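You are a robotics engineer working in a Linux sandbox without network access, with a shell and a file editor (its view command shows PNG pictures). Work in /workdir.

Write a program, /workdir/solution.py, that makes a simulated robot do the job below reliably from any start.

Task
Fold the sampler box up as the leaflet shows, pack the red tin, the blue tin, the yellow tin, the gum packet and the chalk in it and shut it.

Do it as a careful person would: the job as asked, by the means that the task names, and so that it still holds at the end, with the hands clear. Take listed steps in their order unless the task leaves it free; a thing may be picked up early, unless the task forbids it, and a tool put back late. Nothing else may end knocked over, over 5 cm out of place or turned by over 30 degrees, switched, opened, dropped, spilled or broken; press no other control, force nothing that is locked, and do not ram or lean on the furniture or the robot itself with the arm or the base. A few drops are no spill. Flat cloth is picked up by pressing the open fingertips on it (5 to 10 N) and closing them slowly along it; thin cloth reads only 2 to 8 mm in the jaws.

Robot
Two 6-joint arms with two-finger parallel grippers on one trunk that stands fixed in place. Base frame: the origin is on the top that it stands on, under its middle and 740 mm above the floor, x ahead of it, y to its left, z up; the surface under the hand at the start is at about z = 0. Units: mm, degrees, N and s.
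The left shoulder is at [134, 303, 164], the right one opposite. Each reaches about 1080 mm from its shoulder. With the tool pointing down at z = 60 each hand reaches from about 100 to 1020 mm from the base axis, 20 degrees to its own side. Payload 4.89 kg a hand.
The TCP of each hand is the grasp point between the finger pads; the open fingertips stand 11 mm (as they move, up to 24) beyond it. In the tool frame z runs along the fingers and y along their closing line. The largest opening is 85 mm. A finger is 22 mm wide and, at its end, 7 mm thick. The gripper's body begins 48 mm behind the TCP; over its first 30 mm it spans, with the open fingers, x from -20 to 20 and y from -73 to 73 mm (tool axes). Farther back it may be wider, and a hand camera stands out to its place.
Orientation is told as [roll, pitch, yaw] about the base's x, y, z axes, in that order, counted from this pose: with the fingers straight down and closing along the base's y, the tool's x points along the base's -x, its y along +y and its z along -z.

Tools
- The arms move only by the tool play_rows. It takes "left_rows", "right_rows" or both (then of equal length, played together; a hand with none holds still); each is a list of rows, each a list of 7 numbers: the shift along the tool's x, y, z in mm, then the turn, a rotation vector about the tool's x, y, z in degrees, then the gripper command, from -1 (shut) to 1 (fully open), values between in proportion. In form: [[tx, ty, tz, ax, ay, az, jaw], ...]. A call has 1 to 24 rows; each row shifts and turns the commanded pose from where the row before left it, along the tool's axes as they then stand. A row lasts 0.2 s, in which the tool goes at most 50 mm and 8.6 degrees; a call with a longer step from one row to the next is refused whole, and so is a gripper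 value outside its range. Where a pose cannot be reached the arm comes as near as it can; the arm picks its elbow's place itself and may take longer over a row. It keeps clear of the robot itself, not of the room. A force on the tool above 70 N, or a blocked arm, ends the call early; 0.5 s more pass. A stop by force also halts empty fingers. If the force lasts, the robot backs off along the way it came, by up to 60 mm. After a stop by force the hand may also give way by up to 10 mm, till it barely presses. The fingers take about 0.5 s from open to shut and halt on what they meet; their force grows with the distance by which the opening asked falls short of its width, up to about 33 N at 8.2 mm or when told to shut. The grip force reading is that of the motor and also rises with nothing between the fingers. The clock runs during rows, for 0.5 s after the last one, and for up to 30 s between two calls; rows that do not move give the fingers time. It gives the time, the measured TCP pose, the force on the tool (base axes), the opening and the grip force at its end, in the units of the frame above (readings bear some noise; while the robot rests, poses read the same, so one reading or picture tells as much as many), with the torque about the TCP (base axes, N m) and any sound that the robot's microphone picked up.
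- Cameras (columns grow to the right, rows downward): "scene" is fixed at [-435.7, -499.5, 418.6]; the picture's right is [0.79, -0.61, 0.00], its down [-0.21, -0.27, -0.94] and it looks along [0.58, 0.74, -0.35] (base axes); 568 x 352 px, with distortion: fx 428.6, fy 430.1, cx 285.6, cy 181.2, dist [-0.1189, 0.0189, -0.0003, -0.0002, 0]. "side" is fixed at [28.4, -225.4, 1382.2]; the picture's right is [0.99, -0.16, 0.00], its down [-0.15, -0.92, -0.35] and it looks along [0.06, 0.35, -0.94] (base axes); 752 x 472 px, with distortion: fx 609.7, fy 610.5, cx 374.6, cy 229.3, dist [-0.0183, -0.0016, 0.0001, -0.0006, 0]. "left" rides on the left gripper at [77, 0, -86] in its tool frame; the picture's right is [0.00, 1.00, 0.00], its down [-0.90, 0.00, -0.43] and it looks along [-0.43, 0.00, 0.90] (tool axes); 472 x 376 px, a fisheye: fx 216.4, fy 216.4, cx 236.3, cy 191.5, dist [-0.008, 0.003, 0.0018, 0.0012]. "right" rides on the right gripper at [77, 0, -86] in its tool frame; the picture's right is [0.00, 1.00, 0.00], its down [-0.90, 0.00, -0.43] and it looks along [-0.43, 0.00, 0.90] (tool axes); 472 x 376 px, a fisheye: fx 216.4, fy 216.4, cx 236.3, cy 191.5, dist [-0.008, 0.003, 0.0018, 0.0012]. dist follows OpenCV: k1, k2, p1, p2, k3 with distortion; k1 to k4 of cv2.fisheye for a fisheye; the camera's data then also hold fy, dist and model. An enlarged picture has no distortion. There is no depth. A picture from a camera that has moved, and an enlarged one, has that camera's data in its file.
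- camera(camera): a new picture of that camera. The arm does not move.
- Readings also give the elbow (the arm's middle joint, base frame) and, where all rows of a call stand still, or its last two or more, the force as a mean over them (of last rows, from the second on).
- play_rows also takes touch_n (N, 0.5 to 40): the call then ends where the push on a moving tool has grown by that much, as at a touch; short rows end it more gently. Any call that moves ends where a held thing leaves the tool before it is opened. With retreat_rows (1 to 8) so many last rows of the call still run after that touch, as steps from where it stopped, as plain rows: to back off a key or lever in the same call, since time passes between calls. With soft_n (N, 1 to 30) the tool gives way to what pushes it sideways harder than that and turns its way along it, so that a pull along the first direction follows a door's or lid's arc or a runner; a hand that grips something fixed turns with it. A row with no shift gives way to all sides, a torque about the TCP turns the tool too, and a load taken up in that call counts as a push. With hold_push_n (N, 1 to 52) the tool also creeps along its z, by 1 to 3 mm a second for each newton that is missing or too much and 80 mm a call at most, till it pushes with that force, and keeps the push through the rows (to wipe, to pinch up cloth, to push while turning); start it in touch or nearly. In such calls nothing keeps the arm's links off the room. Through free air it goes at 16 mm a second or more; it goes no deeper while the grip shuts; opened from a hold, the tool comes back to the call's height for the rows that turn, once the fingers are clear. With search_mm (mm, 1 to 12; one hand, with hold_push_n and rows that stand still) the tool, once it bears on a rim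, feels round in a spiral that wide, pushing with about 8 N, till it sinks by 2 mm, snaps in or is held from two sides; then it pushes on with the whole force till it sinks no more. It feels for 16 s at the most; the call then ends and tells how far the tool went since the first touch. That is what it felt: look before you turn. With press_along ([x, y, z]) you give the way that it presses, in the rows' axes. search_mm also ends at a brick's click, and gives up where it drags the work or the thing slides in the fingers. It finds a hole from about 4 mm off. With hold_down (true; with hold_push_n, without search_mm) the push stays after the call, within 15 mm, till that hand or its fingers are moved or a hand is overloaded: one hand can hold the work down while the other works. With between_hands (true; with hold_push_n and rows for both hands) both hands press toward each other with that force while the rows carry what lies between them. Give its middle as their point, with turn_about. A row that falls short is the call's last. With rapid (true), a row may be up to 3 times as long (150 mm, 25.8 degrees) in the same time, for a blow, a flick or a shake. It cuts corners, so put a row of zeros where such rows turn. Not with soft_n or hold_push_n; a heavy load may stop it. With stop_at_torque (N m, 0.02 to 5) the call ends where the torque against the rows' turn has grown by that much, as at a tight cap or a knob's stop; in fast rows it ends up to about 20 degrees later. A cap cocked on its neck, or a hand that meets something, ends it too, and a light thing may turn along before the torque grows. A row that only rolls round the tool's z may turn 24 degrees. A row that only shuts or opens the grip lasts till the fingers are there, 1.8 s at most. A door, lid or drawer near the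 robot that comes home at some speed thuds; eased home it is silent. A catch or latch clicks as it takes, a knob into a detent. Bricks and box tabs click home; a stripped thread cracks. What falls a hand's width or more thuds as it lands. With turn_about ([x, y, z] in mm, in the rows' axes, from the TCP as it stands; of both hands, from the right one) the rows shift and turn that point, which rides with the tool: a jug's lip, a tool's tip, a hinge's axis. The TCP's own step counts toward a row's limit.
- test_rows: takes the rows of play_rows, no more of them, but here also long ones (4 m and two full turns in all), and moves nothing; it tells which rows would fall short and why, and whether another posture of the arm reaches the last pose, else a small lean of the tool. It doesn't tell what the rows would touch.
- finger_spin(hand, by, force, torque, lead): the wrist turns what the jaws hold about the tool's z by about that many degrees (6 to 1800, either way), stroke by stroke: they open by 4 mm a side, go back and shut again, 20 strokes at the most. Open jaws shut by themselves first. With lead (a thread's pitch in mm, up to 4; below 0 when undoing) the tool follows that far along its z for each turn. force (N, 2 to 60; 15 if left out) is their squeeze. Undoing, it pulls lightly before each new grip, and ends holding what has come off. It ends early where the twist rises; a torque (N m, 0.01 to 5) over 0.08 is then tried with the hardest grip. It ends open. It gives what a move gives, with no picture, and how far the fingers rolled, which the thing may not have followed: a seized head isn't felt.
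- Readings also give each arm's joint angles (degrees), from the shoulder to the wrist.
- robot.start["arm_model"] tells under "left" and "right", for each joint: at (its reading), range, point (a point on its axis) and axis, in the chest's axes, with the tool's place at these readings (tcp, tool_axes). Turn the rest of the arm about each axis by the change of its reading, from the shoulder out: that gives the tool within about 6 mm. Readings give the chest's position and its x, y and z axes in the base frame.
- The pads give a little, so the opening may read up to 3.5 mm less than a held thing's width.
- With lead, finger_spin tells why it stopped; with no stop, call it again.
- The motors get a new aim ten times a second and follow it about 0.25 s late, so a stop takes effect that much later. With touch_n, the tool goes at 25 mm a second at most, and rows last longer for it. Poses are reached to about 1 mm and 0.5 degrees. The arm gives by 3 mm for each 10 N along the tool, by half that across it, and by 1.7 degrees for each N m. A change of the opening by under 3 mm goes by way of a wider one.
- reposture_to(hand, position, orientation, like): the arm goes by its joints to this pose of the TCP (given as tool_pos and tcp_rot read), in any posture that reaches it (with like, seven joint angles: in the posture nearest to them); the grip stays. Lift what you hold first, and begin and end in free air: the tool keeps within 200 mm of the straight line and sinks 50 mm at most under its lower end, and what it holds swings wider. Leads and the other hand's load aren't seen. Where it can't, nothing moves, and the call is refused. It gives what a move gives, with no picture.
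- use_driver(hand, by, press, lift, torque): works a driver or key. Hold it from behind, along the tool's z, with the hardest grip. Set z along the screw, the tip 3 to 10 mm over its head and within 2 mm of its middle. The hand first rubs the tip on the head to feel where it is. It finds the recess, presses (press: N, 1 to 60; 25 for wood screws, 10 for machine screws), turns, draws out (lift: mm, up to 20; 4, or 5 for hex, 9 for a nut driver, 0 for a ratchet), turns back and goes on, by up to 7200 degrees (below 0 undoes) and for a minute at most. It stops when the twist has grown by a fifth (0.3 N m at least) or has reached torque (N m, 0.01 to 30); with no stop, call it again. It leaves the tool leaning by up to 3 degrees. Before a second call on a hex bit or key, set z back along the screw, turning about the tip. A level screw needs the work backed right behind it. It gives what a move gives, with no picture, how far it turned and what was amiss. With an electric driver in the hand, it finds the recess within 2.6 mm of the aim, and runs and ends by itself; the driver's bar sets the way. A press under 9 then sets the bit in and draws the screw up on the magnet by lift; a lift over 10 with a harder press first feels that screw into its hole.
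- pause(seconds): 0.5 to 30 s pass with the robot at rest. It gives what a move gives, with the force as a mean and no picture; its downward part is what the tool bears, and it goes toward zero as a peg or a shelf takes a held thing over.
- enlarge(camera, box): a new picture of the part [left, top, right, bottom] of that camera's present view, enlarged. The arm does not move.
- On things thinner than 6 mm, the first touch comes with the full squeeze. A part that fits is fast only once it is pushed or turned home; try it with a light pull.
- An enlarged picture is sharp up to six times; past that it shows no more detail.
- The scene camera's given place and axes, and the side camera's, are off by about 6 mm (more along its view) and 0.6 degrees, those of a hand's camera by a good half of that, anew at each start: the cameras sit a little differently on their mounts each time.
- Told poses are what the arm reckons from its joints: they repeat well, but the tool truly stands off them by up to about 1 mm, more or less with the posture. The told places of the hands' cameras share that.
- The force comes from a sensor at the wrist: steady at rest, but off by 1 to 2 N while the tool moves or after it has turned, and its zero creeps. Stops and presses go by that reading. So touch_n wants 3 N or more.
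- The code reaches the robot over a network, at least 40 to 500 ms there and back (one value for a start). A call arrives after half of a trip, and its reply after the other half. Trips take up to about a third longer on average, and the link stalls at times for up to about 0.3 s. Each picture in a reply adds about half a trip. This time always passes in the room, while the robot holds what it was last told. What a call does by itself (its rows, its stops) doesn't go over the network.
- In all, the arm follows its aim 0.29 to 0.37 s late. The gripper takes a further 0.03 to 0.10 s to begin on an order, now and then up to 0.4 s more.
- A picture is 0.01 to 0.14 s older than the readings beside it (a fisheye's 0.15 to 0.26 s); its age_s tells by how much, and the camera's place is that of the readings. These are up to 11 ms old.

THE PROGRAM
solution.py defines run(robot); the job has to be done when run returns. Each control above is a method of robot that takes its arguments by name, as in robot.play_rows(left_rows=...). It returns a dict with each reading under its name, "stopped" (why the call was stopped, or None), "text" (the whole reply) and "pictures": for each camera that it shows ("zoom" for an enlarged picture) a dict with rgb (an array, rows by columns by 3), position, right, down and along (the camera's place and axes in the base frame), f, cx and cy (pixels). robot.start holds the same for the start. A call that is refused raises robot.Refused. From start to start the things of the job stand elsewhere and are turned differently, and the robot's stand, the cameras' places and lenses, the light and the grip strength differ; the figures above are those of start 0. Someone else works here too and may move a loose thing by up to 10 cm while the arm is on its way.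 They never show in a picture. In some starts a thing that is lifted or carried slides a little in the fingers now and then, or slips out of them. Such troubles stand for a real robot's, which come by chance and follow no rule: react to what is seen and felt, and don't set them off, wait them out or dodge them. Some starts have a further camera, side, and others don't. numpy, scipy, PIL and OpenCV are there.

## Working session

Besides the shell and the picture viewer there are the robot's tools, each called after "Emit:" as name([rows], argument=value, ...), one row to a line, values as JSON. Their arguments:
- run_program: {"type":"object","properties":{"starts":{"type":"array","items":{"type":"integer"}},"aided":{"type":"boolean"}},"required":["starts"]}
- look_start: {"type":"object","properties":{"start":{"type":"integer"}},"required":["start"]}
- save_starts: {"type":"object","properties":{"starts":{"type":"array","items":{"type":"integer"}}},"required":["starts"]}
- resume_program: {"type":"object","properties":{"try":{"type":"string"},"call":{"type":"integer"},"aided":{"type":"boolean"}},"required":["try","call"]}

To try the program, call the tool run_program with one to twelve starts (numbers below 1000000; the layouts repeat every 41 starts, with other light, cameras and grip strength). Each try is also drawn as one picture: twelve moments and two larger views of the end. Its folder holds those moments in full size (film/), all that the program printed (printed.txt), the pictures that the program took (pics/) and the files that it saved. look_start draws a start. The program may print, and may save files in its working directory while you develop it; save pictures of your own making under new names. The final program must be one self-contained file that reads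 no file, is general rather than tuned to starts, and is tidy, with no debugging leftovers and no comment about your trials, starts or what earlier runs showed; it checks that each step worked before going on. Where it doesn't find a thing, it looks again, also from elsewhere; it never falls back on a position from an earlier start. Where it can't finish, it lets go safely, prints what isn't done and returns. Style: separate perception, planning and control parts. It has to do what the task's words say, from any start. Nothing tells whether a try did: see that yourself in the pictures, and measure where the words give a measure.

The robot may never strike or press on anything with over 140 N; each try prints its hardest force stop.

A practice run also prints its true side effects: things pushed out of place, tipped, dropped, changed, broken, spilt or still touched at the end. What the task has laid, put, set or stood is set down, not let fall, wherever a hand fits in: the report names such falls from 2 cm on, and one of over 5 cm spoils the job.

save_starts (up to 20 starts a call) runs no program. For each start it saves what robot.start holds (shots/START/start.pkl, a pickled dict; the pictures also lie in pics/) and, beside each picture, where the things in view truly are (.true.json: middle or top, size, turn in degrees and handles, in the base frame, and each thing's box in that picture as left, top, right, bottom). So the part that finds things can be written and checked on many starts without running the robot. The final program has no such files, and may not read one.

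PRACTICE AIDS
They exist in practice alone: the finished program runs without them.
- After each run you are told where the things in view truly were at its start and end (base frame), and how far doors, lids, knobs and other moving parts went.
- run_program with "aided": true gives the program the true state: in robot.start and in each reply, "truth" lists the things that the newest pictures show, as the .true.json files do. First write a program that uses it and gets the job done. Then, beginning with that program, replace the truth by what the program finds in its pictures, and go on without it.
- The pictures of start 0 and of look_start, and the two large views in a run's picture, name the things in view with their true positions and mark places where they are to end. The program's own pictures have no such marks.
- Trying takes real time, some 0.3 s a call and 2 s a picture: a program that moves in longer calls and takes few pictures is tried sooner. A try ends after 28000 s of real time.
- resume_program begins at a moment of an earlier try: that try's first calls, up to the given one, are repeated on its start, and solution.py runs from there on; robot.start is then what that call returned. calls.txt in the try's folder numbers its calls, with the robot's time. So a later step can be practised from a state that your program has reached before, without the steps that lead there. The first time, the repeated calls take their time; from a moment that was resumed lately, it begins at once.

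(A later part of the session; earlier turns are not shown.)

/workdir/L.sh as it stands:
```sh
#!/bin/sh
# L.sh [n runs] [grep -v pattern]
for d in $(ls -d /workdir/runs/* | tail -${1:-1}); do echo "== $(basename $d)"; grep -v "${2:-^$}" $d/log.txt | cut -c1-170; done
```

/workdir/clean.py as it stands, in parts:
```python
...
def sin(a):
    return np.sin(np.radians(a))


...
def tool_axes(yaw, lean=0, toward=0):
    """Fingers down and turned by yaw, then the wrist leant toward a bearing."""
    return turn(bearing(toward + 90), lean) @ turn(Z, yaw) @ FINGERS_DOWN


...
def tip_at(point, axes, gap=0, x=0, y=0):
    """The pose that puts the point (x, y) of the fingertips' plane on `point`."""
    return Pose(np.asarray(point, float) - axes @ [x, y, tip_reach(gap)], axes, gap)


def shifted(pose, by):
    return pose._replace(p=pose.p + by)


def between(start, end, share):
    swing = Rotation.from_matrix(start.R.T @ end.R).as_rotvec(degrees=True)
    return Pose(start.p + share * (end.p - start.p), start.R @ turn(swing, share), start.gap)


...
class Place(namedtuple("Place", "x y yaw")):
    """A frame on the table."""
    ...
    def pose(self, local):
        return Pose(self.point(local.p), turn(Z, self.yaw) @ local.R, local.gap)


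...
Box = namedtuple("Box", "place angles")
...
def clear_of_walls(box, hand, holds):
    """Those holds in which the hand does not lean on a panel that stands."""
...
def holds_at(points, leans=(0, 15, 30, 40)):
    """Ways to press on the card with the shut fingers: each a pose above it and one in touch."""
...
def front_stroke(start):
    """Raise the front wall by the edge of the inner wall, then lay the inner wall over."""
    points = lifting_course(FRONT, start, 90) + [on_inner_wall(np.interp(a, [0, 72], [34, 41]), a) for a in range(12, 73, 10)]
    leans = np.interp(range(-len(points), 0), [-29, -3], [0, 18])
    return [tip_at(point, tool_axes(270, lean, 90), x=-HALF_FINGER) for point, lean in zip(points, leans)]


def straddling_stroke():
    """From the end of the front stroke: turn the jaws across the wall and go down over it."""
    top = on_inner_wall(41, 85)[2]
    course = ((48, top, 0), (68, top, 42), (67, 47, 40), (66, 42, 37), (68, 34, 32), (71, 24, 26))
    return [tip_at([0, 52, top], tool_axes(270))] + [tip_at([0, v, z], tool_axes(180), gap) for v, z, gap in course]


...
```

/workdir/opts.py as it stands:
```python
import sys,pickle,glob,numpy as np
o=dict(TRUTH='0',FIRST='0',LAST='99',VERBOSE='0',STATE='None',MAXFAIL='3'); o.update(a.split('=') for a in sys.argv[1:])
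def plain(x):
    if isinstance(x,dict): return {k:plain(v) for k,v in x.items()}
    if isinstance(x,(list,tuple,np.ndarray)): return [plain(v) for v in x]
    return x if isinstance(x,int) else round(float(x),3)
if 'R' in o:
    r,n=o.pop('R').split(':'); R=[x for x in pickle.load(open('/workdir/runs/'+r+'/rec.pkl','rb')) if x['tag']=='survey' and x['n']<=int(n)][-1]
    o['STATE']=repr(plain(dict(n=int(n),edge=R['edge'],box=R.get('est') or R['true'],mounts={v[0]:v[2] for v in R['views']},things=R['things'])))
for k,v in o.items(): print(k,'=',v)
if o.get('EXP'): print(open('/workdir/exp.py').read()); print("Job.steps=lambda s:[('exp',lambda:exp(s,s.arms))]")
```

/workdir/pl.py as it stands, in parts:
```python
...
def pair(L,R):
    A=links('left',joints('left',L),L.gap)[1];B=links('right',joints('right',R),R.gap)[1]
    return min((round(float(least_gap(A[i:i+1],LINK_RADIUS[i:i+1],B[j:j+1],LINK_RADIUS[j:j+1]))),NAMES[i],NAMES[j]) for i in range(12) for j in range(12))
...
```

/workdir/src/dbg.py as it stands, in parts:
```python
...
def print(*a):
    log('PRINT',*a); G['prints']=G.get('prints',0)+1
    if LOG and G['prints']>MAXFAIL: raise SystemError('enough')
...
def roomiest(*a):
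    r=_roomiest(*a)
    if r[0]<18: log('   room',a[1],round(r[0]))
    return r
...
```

Emit:
resume_program(try="041_start7", call=360, aided=true)

```text
start 7: the program ran to its end; ended at 718 s after 29 calls; force stops 0; side effects: sampler front is still touched; sampler inner is still touched; picture: runs/042_start7/film.png
truly, at the start (base frame, mm): sampler box middle [146.0, 199.0, 2.0], turned 174.0 degrees; tin middle [359.0, 404.0, 18.0], turned -110.0 degrees; sampler box inside top [146.0, 197.0, 3.0], turned 174.0 degrees; tin middle [354.0, 334.0, 18.0], turned -95.0 degrees; tin middle [348.0, 264.0, 18.0], turned -80.0 degrees; gum packet middle [342.0, 187.0, 18.0], turned -95.0 degrees; chalk middle [335.0, 105.0, 18.0], turned -95.0 degrees; leaflet middle [601.0, 241.0, 133.0], turned -97.0 degrees; tube socket middle [409.0, -230.0, 21.0], turned -90.0 degrees; yoke middle [334.0, -222.0, 16.0], turned -90.0 degrees; sampler box left back ear middle [240.0, 83.0, 2.0], turned to 0.0 degrees (shut 90.0, open 0.0); sampler box left lid wing middle [219.0, -19.0, 2.0], turned to 0.0 degrees (shut 90.0, open 0.0); empty paint tube middle [239.0, -198.0, 45.0], turned -90.0 degrees; order board middle [347.0, 254.0, 7.0], turned -95.0 degrees; sampler box left side middle [251.0, 188.0, 2.0], turned to 0.0 degrees (shut 90.0, open 0.0); painting t-shirt middle [138.0, 674.0, 38.0], its own corners (two of the hem, then the upper outer ends) [[130.0, 754.0, 6.0], [141.0, 682.0, 5.0], [40.0, 625.0, 5.0], [214.0, 729.0, 5.0]], the middle of its top edge [114.0, 586.0, 12.0], 20% lying open
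truly, at the end (base frame, mm): sampler box middle [55.0, 184.0, 3.0], turned 85.0 degrees; tin middle [359.0, 404.0, 18.0], turned -110.0 degrees; sampler box inside top [54.0, 184.0, 4.0], turned 85.0 degrees; tin middle [354.0, 334.0, 18.0], turned -95.0 degrees; tin middle [348.0, 264.0, 18.0], turned -80.0 degrees; gum packet middle [342.0, 187.0, 18.0], turned -95.0 degrees; chalk middle [335.0, 105.0, 18.0], turned -95.0 degrees; sampler box wall top middle [133.0, 177.0, 53.0], turned to 84.7 degrees (shut 90.0, open 0.0); sampler box inner wall middle [124.0, 178.0, 30.0], turned to 79.8 degrees (shut 90.0, open 0.0); sampler box front wall middle [137.0, 177.0, 29.0], turned to 88.6 degrees (shut 90.0, open 0.0); sampler box left front ear middle [129.0, 125.0, 29.0], turned to 89.5 degrees (shut 90.0, open 0.0); sampler box right front ear middle [137.0, 230.0, 29.0], turned to 89.5 degrees (shut 90.0, open 0.0); sampler box left side middle [48.0, 102.0, 27.0], turned to 88.8 degrees (shut 90.0, open 0.0); sampler box right side middle [62.0, 266.0, 27.0], turned to 88.8 degrees (shut 90.0, open 0.0); sampler box left back ear middle [-30.0, 136.0, 26.0], turned to 85.0 degrees (shut 90.0, open 0.0); sampler box right back ear middle [-21.0, 246.0, 26.0], turned to 84.4 degrees (shut 90.0, open 0.0)
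truly, parts that move: sampler box left back ear turns from 90 (shut) to 0 (open) degrees: 0 at the start, -12.3 to 145.8 on the way, 85 at the end; sampler box left lid wing turns from 90 (shut) to 0 (open) degrees: 0 at the start, 0 to 0.1 on the way, 0.1 at the end; sampler box left side turns from 90 (shut) to 0 (open) degrees: 0 at the start, 0 to 140.5 on the way, 88.8 at the end; sampler box right back ear turns from 90 (shut) to 0 (open) degrees: 0 at the start, -13.2 to 145.1 on the way, 84.4 at the end; sampler box right side turns from 90 (shut) to 0 (open) degrees: 0 at the start, 0 to 140.9 on the way, 88.8 at the end; sampler box right lid wing turns from 90 (shut) to 0 (open) degrees: 0 at the start, 0 to 0 on the way, -0 at the end; sampler box back wall turns from 90 (shut) to 0 (open) degrees: -0 at the start, -1.1 to 0.3 on the way, -0.1 at the end; sampler box lid turns from 90 (shut) to 0 (open) degrees: 0 at the start, -1.2 to 0 on the way, -1.2 at the end
```

```bash
cd /workdir && ./L.sh 1
```

```text
== 042_start7
361    91.6 45.2 21.8 e 98.3 s 80.7 tab [31.1 72.1] g 11.4 r tip [ 0.5 51.  66.1] err [0. 0. 0.] F [-0.   0.3  3.1] gap 0.0
363    84.7 72.2 33.9 e 89.0 s 86.2 tab [33.3 43.4] g 1.2 r tip [-0.5 66.5 48.7] err [-0.5 -0.5  1.6] F [ 1.5 -3.3  4.7] gap 40.7
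365    86.1 82.4 31.3 e 89.3 s 88.1 tab [33.8 35.1] g 1.4 r tip [-0.4 65.2 42.8] err [-0.4 -0.8  0.6] F [ 0.5 -3.5  3.2] gap 38.0
367    87.5 94.0 33.1 e 89.6 s 89.5 tab [38.2 22.7] g 1.0 r tip [-0.3 67.3 35.1] err [-0.3 -0.8  1.1] F [ 0.8 -2.7  3.7] gap 31.9
369    88.3 97.6 46.5 e 89.5 s 90.1 tab [47.9 11.4] g 1.5 r tip [-0.6 70.1 26.3] err [-0.5 -0.9  2.2] F [ 0.8 -3.5  4.9] gap 27.3
371    88.7 97.3 57.8 e 89.5 s 90.0 tab [55.7  6.3] g 2.1 r tip [ 0.  72.8 21.7] err [-0.  -0.2  0.9] F [ 2.3 -2.3  4.7] gap 24.8
373    88.7 97.1 61.7 e 89.5 s 90.0 tab [58.5  5.1] g 5.0 r tip [-0.2 74.3 21.1] err [-0.1 -0.6  3.3] F [ 1.3 -6.  10.2] gap 22.1
375    88.7 94.0 66.0 e 89.5 s 89.7 tab [59.4  5. ] g 18.7 r tip [-0.1 75.5 21.1] err [-0.1 -1.3  5.2] F [ 2.  -6.7 13. ] gap 21.6
377    88.7 93.5 66.8 e 89.5 s 89.7 tab [59.7  5. ] g 18.0 r tip [-0.3 76.6 20.9] err [-0.2 -1.9  6.3] F [ 3.3 -8.2 15.9] gap 21.2
379    88.7 93.0 67.5 e 89.5 s 89.6 tab [59.8  5. ] g 18.3 r tip [-0.4 76.8 20.9] err [-0.2 -1.7  6.3] F [ 2.7 -7.7 16. ] gap 21.2
381    88.7 92.6 68.1 e 89.5 s 89.6 tab [60.   4.9] g 17.5 r tip [-0.4 76.9 20.9] err [-0.3 -1.6 10.3] F [ 5.8 -5.9 25.4] gap 21.2
383    88.8 92.0 68.9 e 89.5 s 89.6 tab [60.1  4.9] g 17.2 r tip [-0.4 77.  20.9] err [-0.3 -1.5  5. ] F [ 3.2 -5.7 13.4] gap 20.8
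385    88.7 91.4 69.8 e 89.5 s 89.3 tab [60.4  4.9] g 16.7 r tip [-0.6 77.5 20.9] err [-0.6 -1.1  1. ] F [ 1.  -3.2  4.2] gap 20.8
387    88.6 85.6 78.4 e 89.5 s 88.9 tab [62.7  4.8] g 19.1 r tip [ 0.  78.9 24.1] err [0.1 0.2 0.3] F [ 1.4 -1.5  1.8] gap 19.1
389    88.6 84.8 79.6 e 89.5 s 88.8 tab [63.   4.8] g 18.7 r tip [ 0.3 80.3 23.8] err [ 0.3 -0.6 -0. ] F [ 0.8 -2.9  1.8] gap 18.9
389 PRINT The box is folded, packed and shut.
389 END t=717 real 44
```

```bash
cd /workdir && export OMP_NUM_THREADS=1 OPENBLAS_NUM_THREADS=1; cat > t.py <<'E'
exec(open('/workdir/pl.py').read())
S=straddling_stroke()+[tip_at([0,78.8,12],tool_axes(180))]; S.insert(1,between(S[0],S[1],.5)); F=front_stroke(0)
for x in(8,26,48):
    place=Place(x,188,-96); box=Box(place,{('side',1):82,('side',-1):82,**{('ear',s,e):85 for s in(1,-1) for e in(1,-1)}})
    for pts,leans,st in(([(0,-10),(0,-30),(30,-20)],(15,22,30),F),([(0,-10),(0,-30),(30,-20),(0,10)],(15,22,30,38),[F[0],F[-1]]+S[:4]+S[-1:])):
        H=clear_of_walls(box,'left',holds_at(pts,leans)); r,i,j=roomiest(place,'right',[st],H); L=place.pose(H[j][1])
        print(x,round(r),H[j][1].p+H[j][1].R[:,2]*23,H[j][1].R[:,2].round(2).tolist(),min(pair(L,place.pose(p))+(k,) for k,p in enumerate(S)),min(pair(L,place.pose(p)) for p in F[-14:]))
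E
python3 t.py
```

```text
8 30 [ -1.6 -20.8   8.8] [-0.09, 0.49, -0.87] (-26, 'cam', 'kn', 2) (30, 'w1', 'w3')
8 -2 [ 31.5 -11.7  10. ] [0.11, 0.61, -0.79] (-2, 'w1', 'w3', 2) (37, 'w1', 'w3')
26 35 [ -1.6 -20.8   8.8] [-0.09, 0.49, -0.87] (-26, 'cam', 'kn', 2) (39, 'w1', 'w3')
26 -1 [ 31.5 -11.7  10. ] [0.11, 0.61, -0.79] (-1, 'cam', 'kn', 2) (44, 'w1', 'w3')
48 34 [ -8.1 -23.2   6.2] [-0.2, 0.17, -0.97] (-7, 'w3', 'kn', 2) (37, 'kn', 'f1')
48 -1 [ 31.5 -11.7  10. ] [0.11, 0.61, -0.79] (-1, 'cam', 'kn', 2) (55, 'w1', 'w3')
```

```bash
cd /workdir && export OMP_NUM_THREADS=1 OPENBLAS_NUM_THREADS=1 && cat > t.py <<'E'
exec(open('/workdir/pl.py').read())
S=straddling_stroke()+[tip_at([0,78.8,12],tool_axes(180))]; S.insert(1,between(S[0],S[1],.5)); F=front_stroke(0)
for x in(8,26,48):
    place=Place(x,188,-96); box=Box(place,{('side',1):82,('side',-1):82,**{('ear',s,e):85 for s in(1,-1) for e in(1,-1)}})
    for v in(-15,-30,-45):
        K=[(l,u,t,f) for l in(15,22,30,38,45) for u in(0,20,-20) for t in range(200,350,10) for f in(0,45,90,180,270,315)]
        H=[[shifted(p,75*Z),p] for l,u,t,f in K for p in[tip_at([u,v,3+11*sin(l)],tool_axes(t+f,l,t))]]; D={id(h):k for h,k in zip(H,K)}
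        H=clear_of_walls(box,'left',H); o=[]
        for st in([F[0],F[-1]]+S[:4]+S[-1:],S[4:]):
            r,i,j=roomiest(place,'right',[st],H); L=place.pose(H[j][1]); o+=[round(r),D[id(H[j])],min(pair(L,place.pose(p))+(k,) for k,p in enumerate(st))]
        print(x,v,*o)
E
python3 t.py | tr -d "'"
```

```text
8 -15 17 (38, 0, 260, 180) (17, w1, w3, 4) 27 (45, 20, 260, 90) (27, w1, w3, 1)
8 -30 26 (45, 0, 260, 90) (26, w1, w3, 4) 35 (45, 0, 260, 90) (41, kn, kn, 1)
8 -45 34 (45, 0, 260, 90) (34, w1, w3, 4) 35 (38, 0, 260, 90) (36, w1, w3, 1)
26 -15 21 (45, 20, 260, 90) (21, w1, w3, 4) 27 (45, 0, 270, 90) (27, kn, kn, 1)
26 -30 29 (45, -20, 270, 315) (29, w1, w3, 4) 35 (45, 0, 270, 45) (40, w1, w3, 1)
26 -45 35 (45, 0, 260, 90) (40, w1, w3, 4) 35 (45, 0, 260, 90) (56, kn, kn, 1)
48 -15 24 (45, 0, 270, 90) (24, kn, kn, 4) 29 (45, -20, 280, 90) (29, kn, kn, 1)
48 -30 31 (45, 0, 270, 90) (31, w1, w3, 4) 35 (45, 0, 270, 90) (42, kn, kn, 1)
48 -45 35 (45, 0, 270, 90) (39, w1, w3, 4) 35 (45, 0, 270, 90) (56, kn, kn, 1)
```

```bash
cd /workdir && ls && wc -l src/* && cat mk.sh
```

```text
L.sh
blank.png
body.py
clean.py
d1.txt
d2.txt
dry.py
dry.sh
ed.py
ev.py
ev2.py
ev3.py
exp.py
hk.py
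kin.py
lib.py
m.png
m2.png
mk.sh
mont.py
opts.py
parts.py
pics
pl.py
runs
s1.py
s2.py
shots
solution.py
src
start0
summ.py
summ2.py
t.py
th.py
v040.py
vis.py
vk.py
  113 src/a_geom.py
   66 src/b_1model.py
  243 src/b_2see.py
   86 src/b_3things.py
  268 src/c_plan.py
  200 src/c_strokes.py
  152 src/d_ctrl.py
  127 src/dbg.py
  413 src/e_job.py
   19 src/main.py
 1687 total
#!/bin/sh
# mk.sh [TRUTH=1] [FIRST=n] [LAST=n] [VERBOSE=1] [R=run:call]
cd /workdir/src; cat a_geom.py b_*.py c_plan.py c_strokes.py d_ctrl.py e_job.py > ../clean.py
python3 ../opts.py "$@" > main.py; cat ../clean.py dbg.py main.py > ../solution.py
```

```bash
cd /workdir && cat src/a_geom.py src/b_1model.py
```

```text
"""Fold the sampler box, pack the five things in it and shut it.

Parts: geometry, perception, planning, control, and the job that joins them.
Lengths are in mm, angles in degrees, forces in N.
"""
import heapq
import itertools
from collections import namedtuple

import cv2
import numpy as np
from scipy import ndimage, optimize
from scipy.spatial.transform import Rotation

# ----------------------------------------------------------------------------
# Geometry
# ----------------------------------------------------------------------------

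X, Y, Z = np.eye(3)
HANDS = ("left", "right")
OTHER = {"left": "right", "right": "left"}
FINGERS_DOWN = np.diag([-1.0, 1.0, -1.0])
WIDEST = 85.0
HALF_FINGER = 11.0

# A TCP place, the tool's axes as columns, and the opening of the jaws.
Pose = namedtuple("Pose", "p R gap")


class Trouble(Exception):
    """A step cannot be done, or did not work."""


def sin(a):
    return np.sin(np.radians(a))


def cos(a):
    return np.cos(np.radians(a))


def dot(a, b):
    return (a * b).sum(-1)


def wrap(a, period=360):
    return (a + period / 2) % period - period / 2


def bearing(a):
    return np.array([cos(a), sin(a), 0.0])


def turn(axis, angle):
    return cv2.Rodrigues(np.asarray(axis, float) * np.radians(angle))[0]


def tool_axes(yaw, lean=0, toward=0):
    """Fingers down and turned by yaw, then the wrist leant toward a bearing."""
    return turn(bearing(toward + 90), lean) @ turn(Z, yaw) @ FINGERS_DOWN


def tip_reach(gap):
    """How far the fingertips stand beyond the TCP at this opening."""
    return np.sqrt(57.5 ** 2 - (gap / 2 - 5.7) ** 2) - 33.9


def tip_at(point, axes, gap=0, x=0, y=0):
    """The pose that puts the point (x, y) of the fingertips' plane on `point`."""
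    return Pose(np.asarray(point, float) - axes @ [x, y, tip_reach(gap)], axes, gap)


def shifted(pose, by):
    return pose._replace(p=pose.p + by)


def between(start, end, share):
    swing = Rotation.from_matrix(start.R.T @ end.R).as_rotvec(degrees=True)
    return Pose(start.p + share * (end.p - start.p), start.R @ turn(swing, share), start.gap)


def least_gap(first, first_radius, second, second_radius):
    """The least distance between two sets of capsules."""
    a, b = first[..., :, None, 0, :], second[..., None, :, 0, :]
    u, v, w = first[..., :, None, 1, :] - a, second[..., None, :, 1, :] - b, a - b
    uu, uv, vv, uw, vw = dot(u, u), dot(u, v), dot(v, v), dot(u, w), dot(v, w)
    s = np.clip((uv * vw - vv * uw) / (uu * vv - uv * uv + 1e-6), 0, 1)
    t = np.clip((uv * s + vw) / vv, 0, 1)
    s = np.clip((uv * t - uw) / uu, 0, 1)
    apart = np.linalg.norm(w + s[..., None] * u - t[..., None] * v, axis=-1)
    return (apart - first_radius[:, None] - second_radius).min((-1, -2))


class Place(namedtuple("Place", "x y yaw")):
    """A frame on the table."""

    def along(self, direction):
        return np.asarray(direction, float) @ turn(Z, self.yaw).T

    def point(self, local):
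        return self.along(local) + [self.x, self.y, 0]

    def local(self, point):
        return (np.asarray(point, float) - [self.x, self.y, 0]) @ turn(Z, self.yaw)

    def offset(self, other):
        """About how far the base's rim lies from where it does in another place."""
        return np.hypot(self.x - other.x, self.y - other.y) + 1.4 * abs(wrap(self.yaw - other.yaw))

    def pose(self, local):
        return Pose(self.point(local.p), turn(Z, self.yaw) @ local.R, local.gap)


# ----------------------------------------------------------------------------
# The box: its cut, in a frame with u across the base and v toward the front
# ----------------------------------------------------------------------------

CARD = 3.0
# A panel hangs on its parent by a crease through `hinge` and lies toward the bearing `out` of it.
Panel = namedtuple("Panel", "parent hinge out outline")
# Where the base lies, and the angle of each crease that is not flat.
Box = namedtuple("Box", "place angles")


def mirrored(half):
    return half + [(-u, v) for u, v in half[::-1]]


def cut():
    panels = {
        "base": Panel(None, None, None, mirrored([(81.3, -81.8), (81.3, 81.8)])),
        "front": Panel("base", (0, 81.8), 90, mirrored([(82.7, 81.8), (82.7, 130.7)])),
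        "top": Panel("front", (0, 130.7), 90, mirrored([(82.7, 130.7), (82.7, 136.6)])),
        "inner": Panel("top", (0, 136.6), 90, mirrored([(78, 136.6), (75.5, 182)])),
        "back": Panel("base", (0, -81.8), 270, mirrored([(81.3, -130.6), (81.3, -81.8)])),
        "lid": Panel("back", (0, -130.6), 270, mirrored([(77.4, -283.1), (77.4, -130.6)])),
        "flap": Panel("lid", (0, -283.1), 270, mirrored([(60, -321), (72, -283.1)])),
    }
    for s in (1, -1):
        def on_side(outline):
            return [(s * u, v) for u, v in outline[::s]]
        panels["side", s] = Panel("base", (s * 81.3, 0), 90 - 90 * s,
                                  on_side([(81.3, -78.3), (129, -78.3), (129, 78.3), (81.3, 78.3)]))
        panels["ear", s, 1] = Panel(("side", s), (0, 78.3), 90,
                                    on_side([(84.8, 78.3), (127.3, 78.3), (127.3, 118), (117.5, 137.8), (84.8, 137.8)]))
        panels["ear", s, -1] = Panel(("side", s), (0, -78.3), 270,
                                     on_side([(84.8, -133), (117.5, -133), (127.3, -113), (127.3, -78.3), (84.8, -78.3)]))
        panels["tab", s] = Panel("inner", (0, 182), 90, on_side([(27, 182), (62, 182), (62, 185), (27, 185)]))
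        panels["wing", s] = Panel("lid", (s * 77.4, 0), 90 - 90 * s,
                                  on_side([(77.4, -273), (115, -258), (115, -178), (102, -153), (86, -138), (77.4, -135.5)]))
    return panels


PANELS = cut()


def frames(angles):
    """For each panel the turn and shift that take it from the flat blank to the box with these crease angles."""
    found = {"base": (np.eye(3), np.zeros(3))}
    for name, panel in PANELS.items():
        if panel.parent:
            axes, shift = found[panel.parent]
            fold, hinge = turn(bearing(panel.out - 90), angles.get(name, 0)), np.array([*panel.hinge, CARD / 2])
            found[name] = (axes @ fold, axes @ (hinge - fold @ hinge) + shift)
    return found


def corners(angles):
    """The corners of each panel's middle plane."""
    return {name: np.c_[PANELS[name].outline, np.full(len(PANELS[name].outline), CARD / 2)] @ axes.T + shift
            for name, (axes, shift) in frames(angles).items()}


def skeleton(angles, names):
    """Edges and diagonals of some panels, as segments to keep clear of."""
    return np.array([[ring[i], ring[i - skip]] for name, ring in corners(angles).items() if name in names
                     for skip in (1, 2) for i in range(len(ring) if skip == 1 else 2)])
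```

```bash
cd /workdir && cat src/b_2see.py src/b_3things.py
```

```text
# ----------------------------------------------------------------------------
# Perception: the box
# ----------------------------------------------------------------------------

MOUNT_SPREAD = np.array([3, 3, 3, 0.4, 0.4, 0.4])
MAT_REDNESS, MAT_YELLOWNESS = -0.26, 0.125


def without_cast(redness, yellowness):
    """Take out a camera's colour cast, by the green of the mat."""
    green = (redness < 0) & (yellowness > 0) & (np.abs(yellowness - redness - MAT_YELLOWNESS + MAT_REDNESS) < 0.13)
    if green.sum() < 1000:
        return redness, yellowness
    return redness - np.median(redness[green]) + MAT_REDNESS, yellowness - np.median(yellowness[green]) + MAT_YELLOWNESS


class View:
    """A picture of a hand's fisheye. `mount` corrects the camera's told place; `blockers` are capsules in the way."""

    def __init__(self, hand, picture, mount, blockers):
        self.hand, self.picture, self.mount, self.blockers = hand, picture, mount, blockers
        self.rgb = np.asarray(picture["rgb"], np.float32)
        red, green, blue = np.moveaxis(np.log(cv2.GaussianBlur(self.rgb, (0, 0), 0.8) + 6), -1, 0)
        self.redness, self.yellowness = without_cast(red - green, green - blue)
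        self.light = (red + green + blue) / 3
        self.mat = np.float32((self.redness < -0.12) & (self.yellowness > 0))
        self.card = np.float32((self.redness > 0.03) & (self.yellowness > 0.08))
        self.light -= (self.light * self.mat).sum() / max(self.mat.sum(), 1)

    def camera(self, mount=None):
        mount = self.mount if mount is None else mount
        axes = np.array([self.picture[key] for key in ("right", "down", "along")], float)
        return self.picture["position"] + mount[:3] @ axes, turn(mount[3:], 1) @ axes

    def pixels(self, points, mount=None):
        (eye, axes), lens = self.camera(mount), self.picture
        local = (points - eye) @ axes.T
        radius = np.hypot(local[..., 0], local[..., 1]) + 1e-9
        angle = np.arctan2(radius, local[..., 2])
        scale = angle * np.polyval([*lens["dist"][::-1], 1], angle ** 2) / radius
        return local[..., :2] * scale[..., None] * [lens["f"], lens["fy"]] + [lens["cx"], lens["cy"]]

    def on_level(self, pixels, z):
        """Where the rays of these pixels meet a level plane."""
        (eye, axes), lens = self.camera(), self.picture
        bent = (np.asarray(pixels, float) - [lens["cx"], lens["cy"]]) / [lens["f"], lens["fy"]]
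        radius = np.linalg.norm(bent, axis=-1, keepdims=True) + 1e-9
        angle = radius / np.polyval([*lens["dist"][::-1], 1], radius ** 2)
        rays = np.concatenate([bent / radius * np.sin(angle), np.cos(angle)], -1) @ axes
        return eye + rays * (z - eye[2]) / np.minimum(rays[..., 2:], -1e-3)

    def framed(self, pixels):
        rows, columns = self.light.shape
        return ((pixels > 3).all(-1) & (pixels < [columns - 4, rows - 4]).all(-1)
                & (np.linalg.norm(pixels - [self.picture["cx"], self.picture["cy"]], axis=-1) < 0.48 * columns))

    def shows(self, points):
        """Which points lie in the picture and are not hidden by the robot."""
        sight = np.stack([np.broadcast_to(self.camera()[0], points.shape), points], -2)[..., None, :, :]
        return self.framed(self.pixels(points)) & (least_gap(sight, np.zeros(1), *self.blockers) > 0)

    def at(self, layer, points):
        pixels = np.float32(self.pixels(points)).reshape(len(points), -1, 2)
        return cv2.remap(layer, pixels, None, cv2.INTER_LINEAR).reshape(points.shape[:-1] + layer.shape[2:])


def rim_of(outline):
    """Points along the edges of both faces of a panel, and the edges' directions."""
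    ring = np.c_[outline, np.zeros(len(outline))]
    rim = [(a + (b - a) * (i + 0.5) / count + z * Z, (b - a) / np.linalg.norm(b - a))
           for a, b in zip(ring, np.roll(ring, -1, 0)) for count in [int(np.linalg.norm(b - a) / 6)]
           for i in range(count) for z in (0, CARD)]
    return np.array(rim).transpose(1, 0, 2)


RIMS = {name: rim_of(panel.outline) for name, panel in PANELS.items()}
RIM_PANEL = np.concatenate([np.full(rim.shape[1], i) for i, rim in enumerate(RIMS.values())])


def rim_points(box):
    return box.place.point(np.vstack([RIMS[name][0] @ axes.T + shift for name, (axes, shift) in frames(box.angles).items()]))


def first_hit(box, eye, points):
    """At what share of the way from the eye to each point the ray first meets card."""
    eye, points = box.place.local(eye), box.place.local(points)
    nearest = np.full(points.shape[:-1], np.inf)
    for name, (axes, shift) in frames(box.angles).items():
        ring = np.c_[PANELS[name].outline, np.zeros(len(PANELS[name].outline))]
        faces = np.vstack([np.cross(np.roll(ring, -1, 0) - ring, Z), Z, -Z])
        ahead = np.r_[dot(faces[:-2], ring), CARD, 0] - faces @ ((eye - shift) @ axes)
        closing = (points - eye) @ axes @ faces.T + 1e-12
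        enters = np.where(closing < 0, ahead / closing, 0).max(-1)
        leaves = np.where(closing > 0, ahead / closing, np.inf).min(-1)
        nearest = np.minimum(nearest, np.where(enters < leaves, enters, np.inf))
    return nearest


def seen_rim(box, view):
    """The rim points, the directions across their edges as the camera sees them, and which of them it shows."""
    eye, points = view.camera()[0], rim_points(box)
    along = box.place.along(np.vstack([RIMS[name][1] @ axes.T for name, (axes, _) in frames(box.angles).items()]))
    across = np.cross(along, points - eye)
    across /= np.linalg.norm(across, axis=-1, keepdims=True)
    middles = box.place.point([ring.mean(0) for ring in corners(box.angles).values()])
    across *= np.sign(dot(across, points - middles[RIM_PANEL]))[:, None]
    return points, across, view.shows(points) & (first_hit(box, eye, points) > 0.998)


def outline_marks(box, view, reach):
    """Where card gives way to the mat within `reach` of the box's expected outline.

    Gives the numbers of the rim points, the pixels found for them, and the outline's normals in the picture.
    """
    points, across, shown = seen_rim(box, view)
    beyond = points[:, None] + across[:, None] * np.array([0.1, 2.5, 5])[:, None]
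    index = np.flatnonzero(shown & np.isinf(first_hit(box, view.camera()[0], beyond)).all(1))
    if not len(index):
        return index, np.zeros((0, 2)), np.zeros((0, 2))
    centre = view.pixels(points[index])
    normal = view.pixels(points[index] + across[index]) - centre
    scale = np.linalg.norm(normal, axis=-1, keepdims=True)
    normal /= scale
    steps, flank = np.arange(-40, 40.1, 0.5), 6
    lines = np.float32(centre[:, None] + normal[:, None] * steps[:, None])
    card, mat, rgb = (cv2.remap(layer, lines, None, cv2.INTER_LINEAR) for layer in (view.card, view.mat, view.rgb))
    brown = rgb[..., 0] - rgb[..., 1]
    fall = -ndimage.gaussian_filter1d(brown, 2, order=1)
    fitting = (np.roll(card, flank, 1) * np.roll(mat, -flank, 1) > 0.5) & (np.abs(steps) < np.minimum(reach * scale + 1, 35))
    worth = fall * fitting * view.framed(lines) * (1 - np.abs(steps) / 80)
    row, best = np.arange(len(index))[:, None], worth.argmax(1)[:, None]
    window = brown[row, np.clip(best + np.arange(-flank - 1, flank + 2), 0, len(steps) - 1)]
    inner, outer = window[:, :3].mean(1), window[:, -3:].mean(1)
    share = (window[:, 3:-3].mean(1) - outer) / np.maximum(inner - outer, 1)
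    offset = steps[best[:, 0]] + (share - 0.5) * (2 * flank - 3) * 0.5
    found = worth.max(1) > 0.3
    return index[found], (centre + normal * offset[:, None])[found], normal[found]


def fit_outline(box, views, free=(), reaches=(9, 4, 2), calibrate=False):
    """Move the box, its `free` creases and perhaps the cameras' mounts until the outline lies on that in the views.

    Gives the box and the number of marks that agree with it.
    """
    free = list(free)
    hands = sorted({view.hand for view in views}) if calibrate else []
    first = np.r_[box.place, [box.angles.get(name, 0) for name in free], np.zeros(6 * len(hands))]
    spread = np.r_[4, 4, 2, np.full(len(free), 3), np.tile(MOUNT_SPREAD, len(hands))]

    def unpack(x):
        return (Box(Place(*x[:3]), {**box.angles, **dict(zip(free, x[3:]))}),
                dict(zip(hands, x[3 + len(free):].reshape(-1, 6))))

    def misses(x):
        trial, mounts = unpack(x)
        points = rim_points(trial)
        return np.concatenate([dot(view.pixels(points[index], mounts.get(view.hand)) - pixels, normal)
                               for view, (index, pixels, normal) in zip(views, marks)])

    x = first
    for reach in reaches:
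        marks = [outline_marks(unpack(x)[0], view, reach) for view in views]
        for _ in range(3):
            weight = (1 + (misses(x) / (0.3 * reach)) ** 2) ** -0.5
            x = optimize.least_squares(lambda y: np.r_[weight * misses(y), (y - first) / spread], x,
                                       x_scale=spread, max_nfev=4).x
        for view in views:
            view.mount = unpack(x)[1].get(view.hand, view.mount)
    return unpack(x)[0], int((np.abs(misses(x)) < 1.5).sum())


def face_points(angles):
    """Points on the panels, a little inside their rims."""
    rings = [ring for name, ring in corners(angles).items() if name not in ("top", ("tab", 1), ("tab", -1))]
    return np.vstack([ring.mean(0) + 0.8 * (ring + share * (np.roll(ring, 1, 0) - ring) - ring.mean(0))
                      for ring in rings for share in (0, 0.33, 0.67)])


def bare_share(box, views):
    """How much of where the box is expected shows the mat instead."""
    points = box.place.point(face_points(box.angles))
    bare = np.concatenate([view.at(view.mat, points)[view.shows(points)] for view in views])
    return bare.sum() / max(len(bare), 10)


def search_place(box, views, edge, reach, swing):
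    """The place, within `reach` and `swing` of the box's, that puts most of it on card and least on the mat."""
    grid = np.arange(-reach, reach + 1, 10.0)
    spots = np.stack(np.meshgrid(grid + box.place.x, grid + box.place.y, 0), -1).reshape(-1, 1, 3)
    best = (-np.inf, box.place)
    for yaw in np.arange(-swing, swing + 1, 4.0) + box.place.yaw:
        points = spots + Place(0, 0, yaw).along(face_points(box.angles))
        over_table = points[..., 0] > edge
        worth = sum((view.at(view.card, points) * over_table - 4 * view.at(view.mat, points)).sum(1) for view in views)
        best = max(best, (worth.max(), Place(*spots[worth.argmax(), 0, :2], yaw)))
    return box._replace(place=best[1])


def hanging_on(name):
    return [name] + [lower for child, panel in PANELS.items() if panel.parent == name for lower in hanging_on(child)]


def edge_evidence(box, views, names):
    """How clearly the views show edges where these panels have theirs, less what shows mat in their place."""
    mine = np.isin(RIM_PANEL, [list(PANELS).index(name) for name in names])
    evidence = []
    for view in views:
        points, across, shown = seen_rim(box, view)
        pixel = np.linalg.norm(points - view.camera()[0], axis=-1, keepdims=True) / view.picture["f"]
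        flanks = points[:, None] + (across * pixel)[:, None] * np.array([-1.2, 1.2])[:, None]
        step = np.hypot(np.diff(view.at(view.light, flanks)), 1.5 * np.diff(view.at(view.redness, flanks)))[:, 0]
        bare = view.at(view.mat, points - 3 * across * pixel) * np.isfinite(first_hit(box, view.camera()[0], points - 6 * across * pixel))
        evidence.append((np.minimum(step / 0.15, 1) - 0.25 - bare)[shown & mine])
    return np.concatenate(evidence).sum()


def search_angles(box, views, trials):
    """The crease angles, out of these trials, that the views bear out best."""
    names = list({lower for trial in trials for name in trial for lower in hanging_on(name)})
    return max((box._replace(angles={**box.angles, **trial}) for trial in trials),
               key=lambda trial: edge_evidence(trial, views, names))


def relocate(box, views, edge, trials):
    """Bring what is believed of the box up to date. `trials` holds angles to try for the creases in doubt."""
    def refined(guess):
        guess = fit_outline(guess, views, reaches=(14, 7, 3))[0]
        guess = search_angles(guess, views, trials) if trials else guess
        return fit_outline(guess, views, guess.angles, reaches=(4, 2))

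    found, marks = refined(box)
    if marks < 60 or bare_share(found, views) > 0.06 or found.place.offset(box.place) > 12:
        found, marks = max((found, marks), refined(search_place(box, views, edge, 130, 44)), key=lambda fit: fit[1])
    if marks < 25:
        raise Trouble("the box is not to be seen")
    return found


def has_moved(box, views):
    found, marks = fit_outline(box, views, reaches=(9, 4))
    return found.place.offset(box.place) > 8 or marks < 12 or bare_share(box, views) > 0.12


# ----------------------------------------------------------------------------
# Perception: the table's edge and the things to pack
# ----------------------------------------------------------------------------

THING_HEIGHT, BOARD_HEIGHT = 18, 9


def morphed(mask, operation, size):
    return cv2.morphologyEx(np.uint8(mask), operation, np.ones((size, size))) > 0


def white(view):
    return (np.abs(view.redness) < 0.05) & (np.abs(view.yellowness) < 0.07) & (view.light > -0.1)


def green(view):
    """What is green but is not the mat, which has one colour over wide stretches."""
    like_mat = cv2.blur(np.hypot(view.redness - MAT_REDNESS, view.yellowness - MAT_YELLOWNESS), (3, 3)) < 0.055
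    mat = morphed(morphed(like_mat, cv2.MORPH_OPEN, 11), cv2.MORPH_DILATE, 5)
    return (view.redness < -0.045) & (view.yellowness > -0.04) & ~mat


# A thing's length and width, and its colour as a test on a view.
Kind = namedtuple("Kind", "length width colour")
THINGS = {
    "red tin": Kind(39, 39, lambda view: (view.redness > 0.4) & (view.yellowness < 0.17)),
    "blue tin": Kind(39, 39, lambda view: view.yellowness + view.redness < -0.14),
    "yellow tin": Kind(39, 39, lambda view: view.yellowness - 0.8 * np.abs(view.redness) > 0.3),
    "gum packet": Kind(52, 32, white),
    "chalk": Kind(52, 32, green),
}
# The middle of a thing's underside and the bearing of its length.
Sighting = namedtuple("Sighting", "foot yaw")


def table_edge(views):
    """The x at which the mat ends behind the robot."""
    x, y = np.meshgrid(np.arange(-260, 0, 2.0), np.arange(-100, 560, 10.0))
    points = np.stack([x, y, 0 * x], -1)
    green = sum(view.at(view.mat, points) * view.shows(points) for view in views).sum(0)
    return x[0, np.argmax(ndimage.minimum_filter1d(green, 5, origin=-2) > 0.3 * green.max())]


def footprint(view, mask, middle, level, lowest):
    """The middle, length, width and bearing of a thing that stands on `level` and fills the mask from `lowest` up."""
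    span = np.arange(-60, 61.0)
    grid = np.stack(np.meshgrid(span + middle[0], span + middle[1], level), -1)[:, :, 0]
    covered = (view.at(mask, grid + lowest * Z) > 0.5) & (view.at(mask, grid + THING_HEIGHT * Z) > 0.5)
    if covered.sum() < 20:
        return middle, 0, 0, 0
    centre, (length, width), yaw = cv2.minAreaRect(np.float32(grid[covered][:, :2]))
    return np.array([*centre, level]), max(length, width), min(length, width), yaw + 90 * (width > length)


def patches(view, colour):
    """Convex patches of a colour, with the white print on them filled in."""
    coloured = morphed(morphed(colour(view), cv2.MORPH_CLOSE, 3), cv2.MORPH_OPEN, 3)
    labels, count = ndimage.label(morphed(coloured | morphed(white(view), cv2.MORPH_OPEN, 3), cv2.MORPH_CLOSE, 7))
    grain = view.light - cv2.blur(view.light, (9, 9))
    for label in 1 + np.flatnonzero(np.bincount(labels[coloured], minlength=count + 1)[1:] > 60):
        patch = np.zeros(coloured.shape, np.float32)
        cv2.fillConvexPoly(patch, cv2.convexHull(np.int32(np.argwhere(coloured & (labels == label))[:, ::-1])), 1)
        core = morphed(patch, cv2.MORPH_ERODE, 5)
        dull = not core.any() or (grain[core].std() < 0.04 and view.light[core].mean() < 0.2)
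        if coloured[patch > 0].mean() > (0.75 if colour is white else 0.4) and not (colour is green and dull):
            yield patch


def find_thing(view, kind, place):
    """The patch of a thing's colour that best has its size, or None. `place` is the box's."""
    best, least_misfit = None, 11
    for patch in patches(view, kind.colour):
        middle = view.on_level(np.argwhere(patch).mean(0)[::-1], THING_HEIGHT)
        sight = view.camera()[0] - middle
        around = morphed(patch, cv2.MORPH_DILATE, 11) & ~morphed(patch, cv2.MORPH_DILATE, 5)
        if not view.shows(middle) or np.hypot(*sight[:2]) > 1.2 * sight[2] or (view.mat + view.card)[around].mean() < 0.6:
            continue
        level = CARD if np.abs(place.local(middle)[:2]).max() < 80 else BOARD_HEIGHT * (view.mat[around].mean() < 0.7)
        for lowest in range(0, THING_HEIGHT + 1, 3):
            foot, length, width, yaw = footprint(view, patch, middle, level, lowest)
            misfit = np.hypot(length - kind.length, width - kind.width)
            if misfit < least_misfit and foot[1] > -120:
                best, least_misfit = Sighting(foot, yaw), misfit
    return best
```

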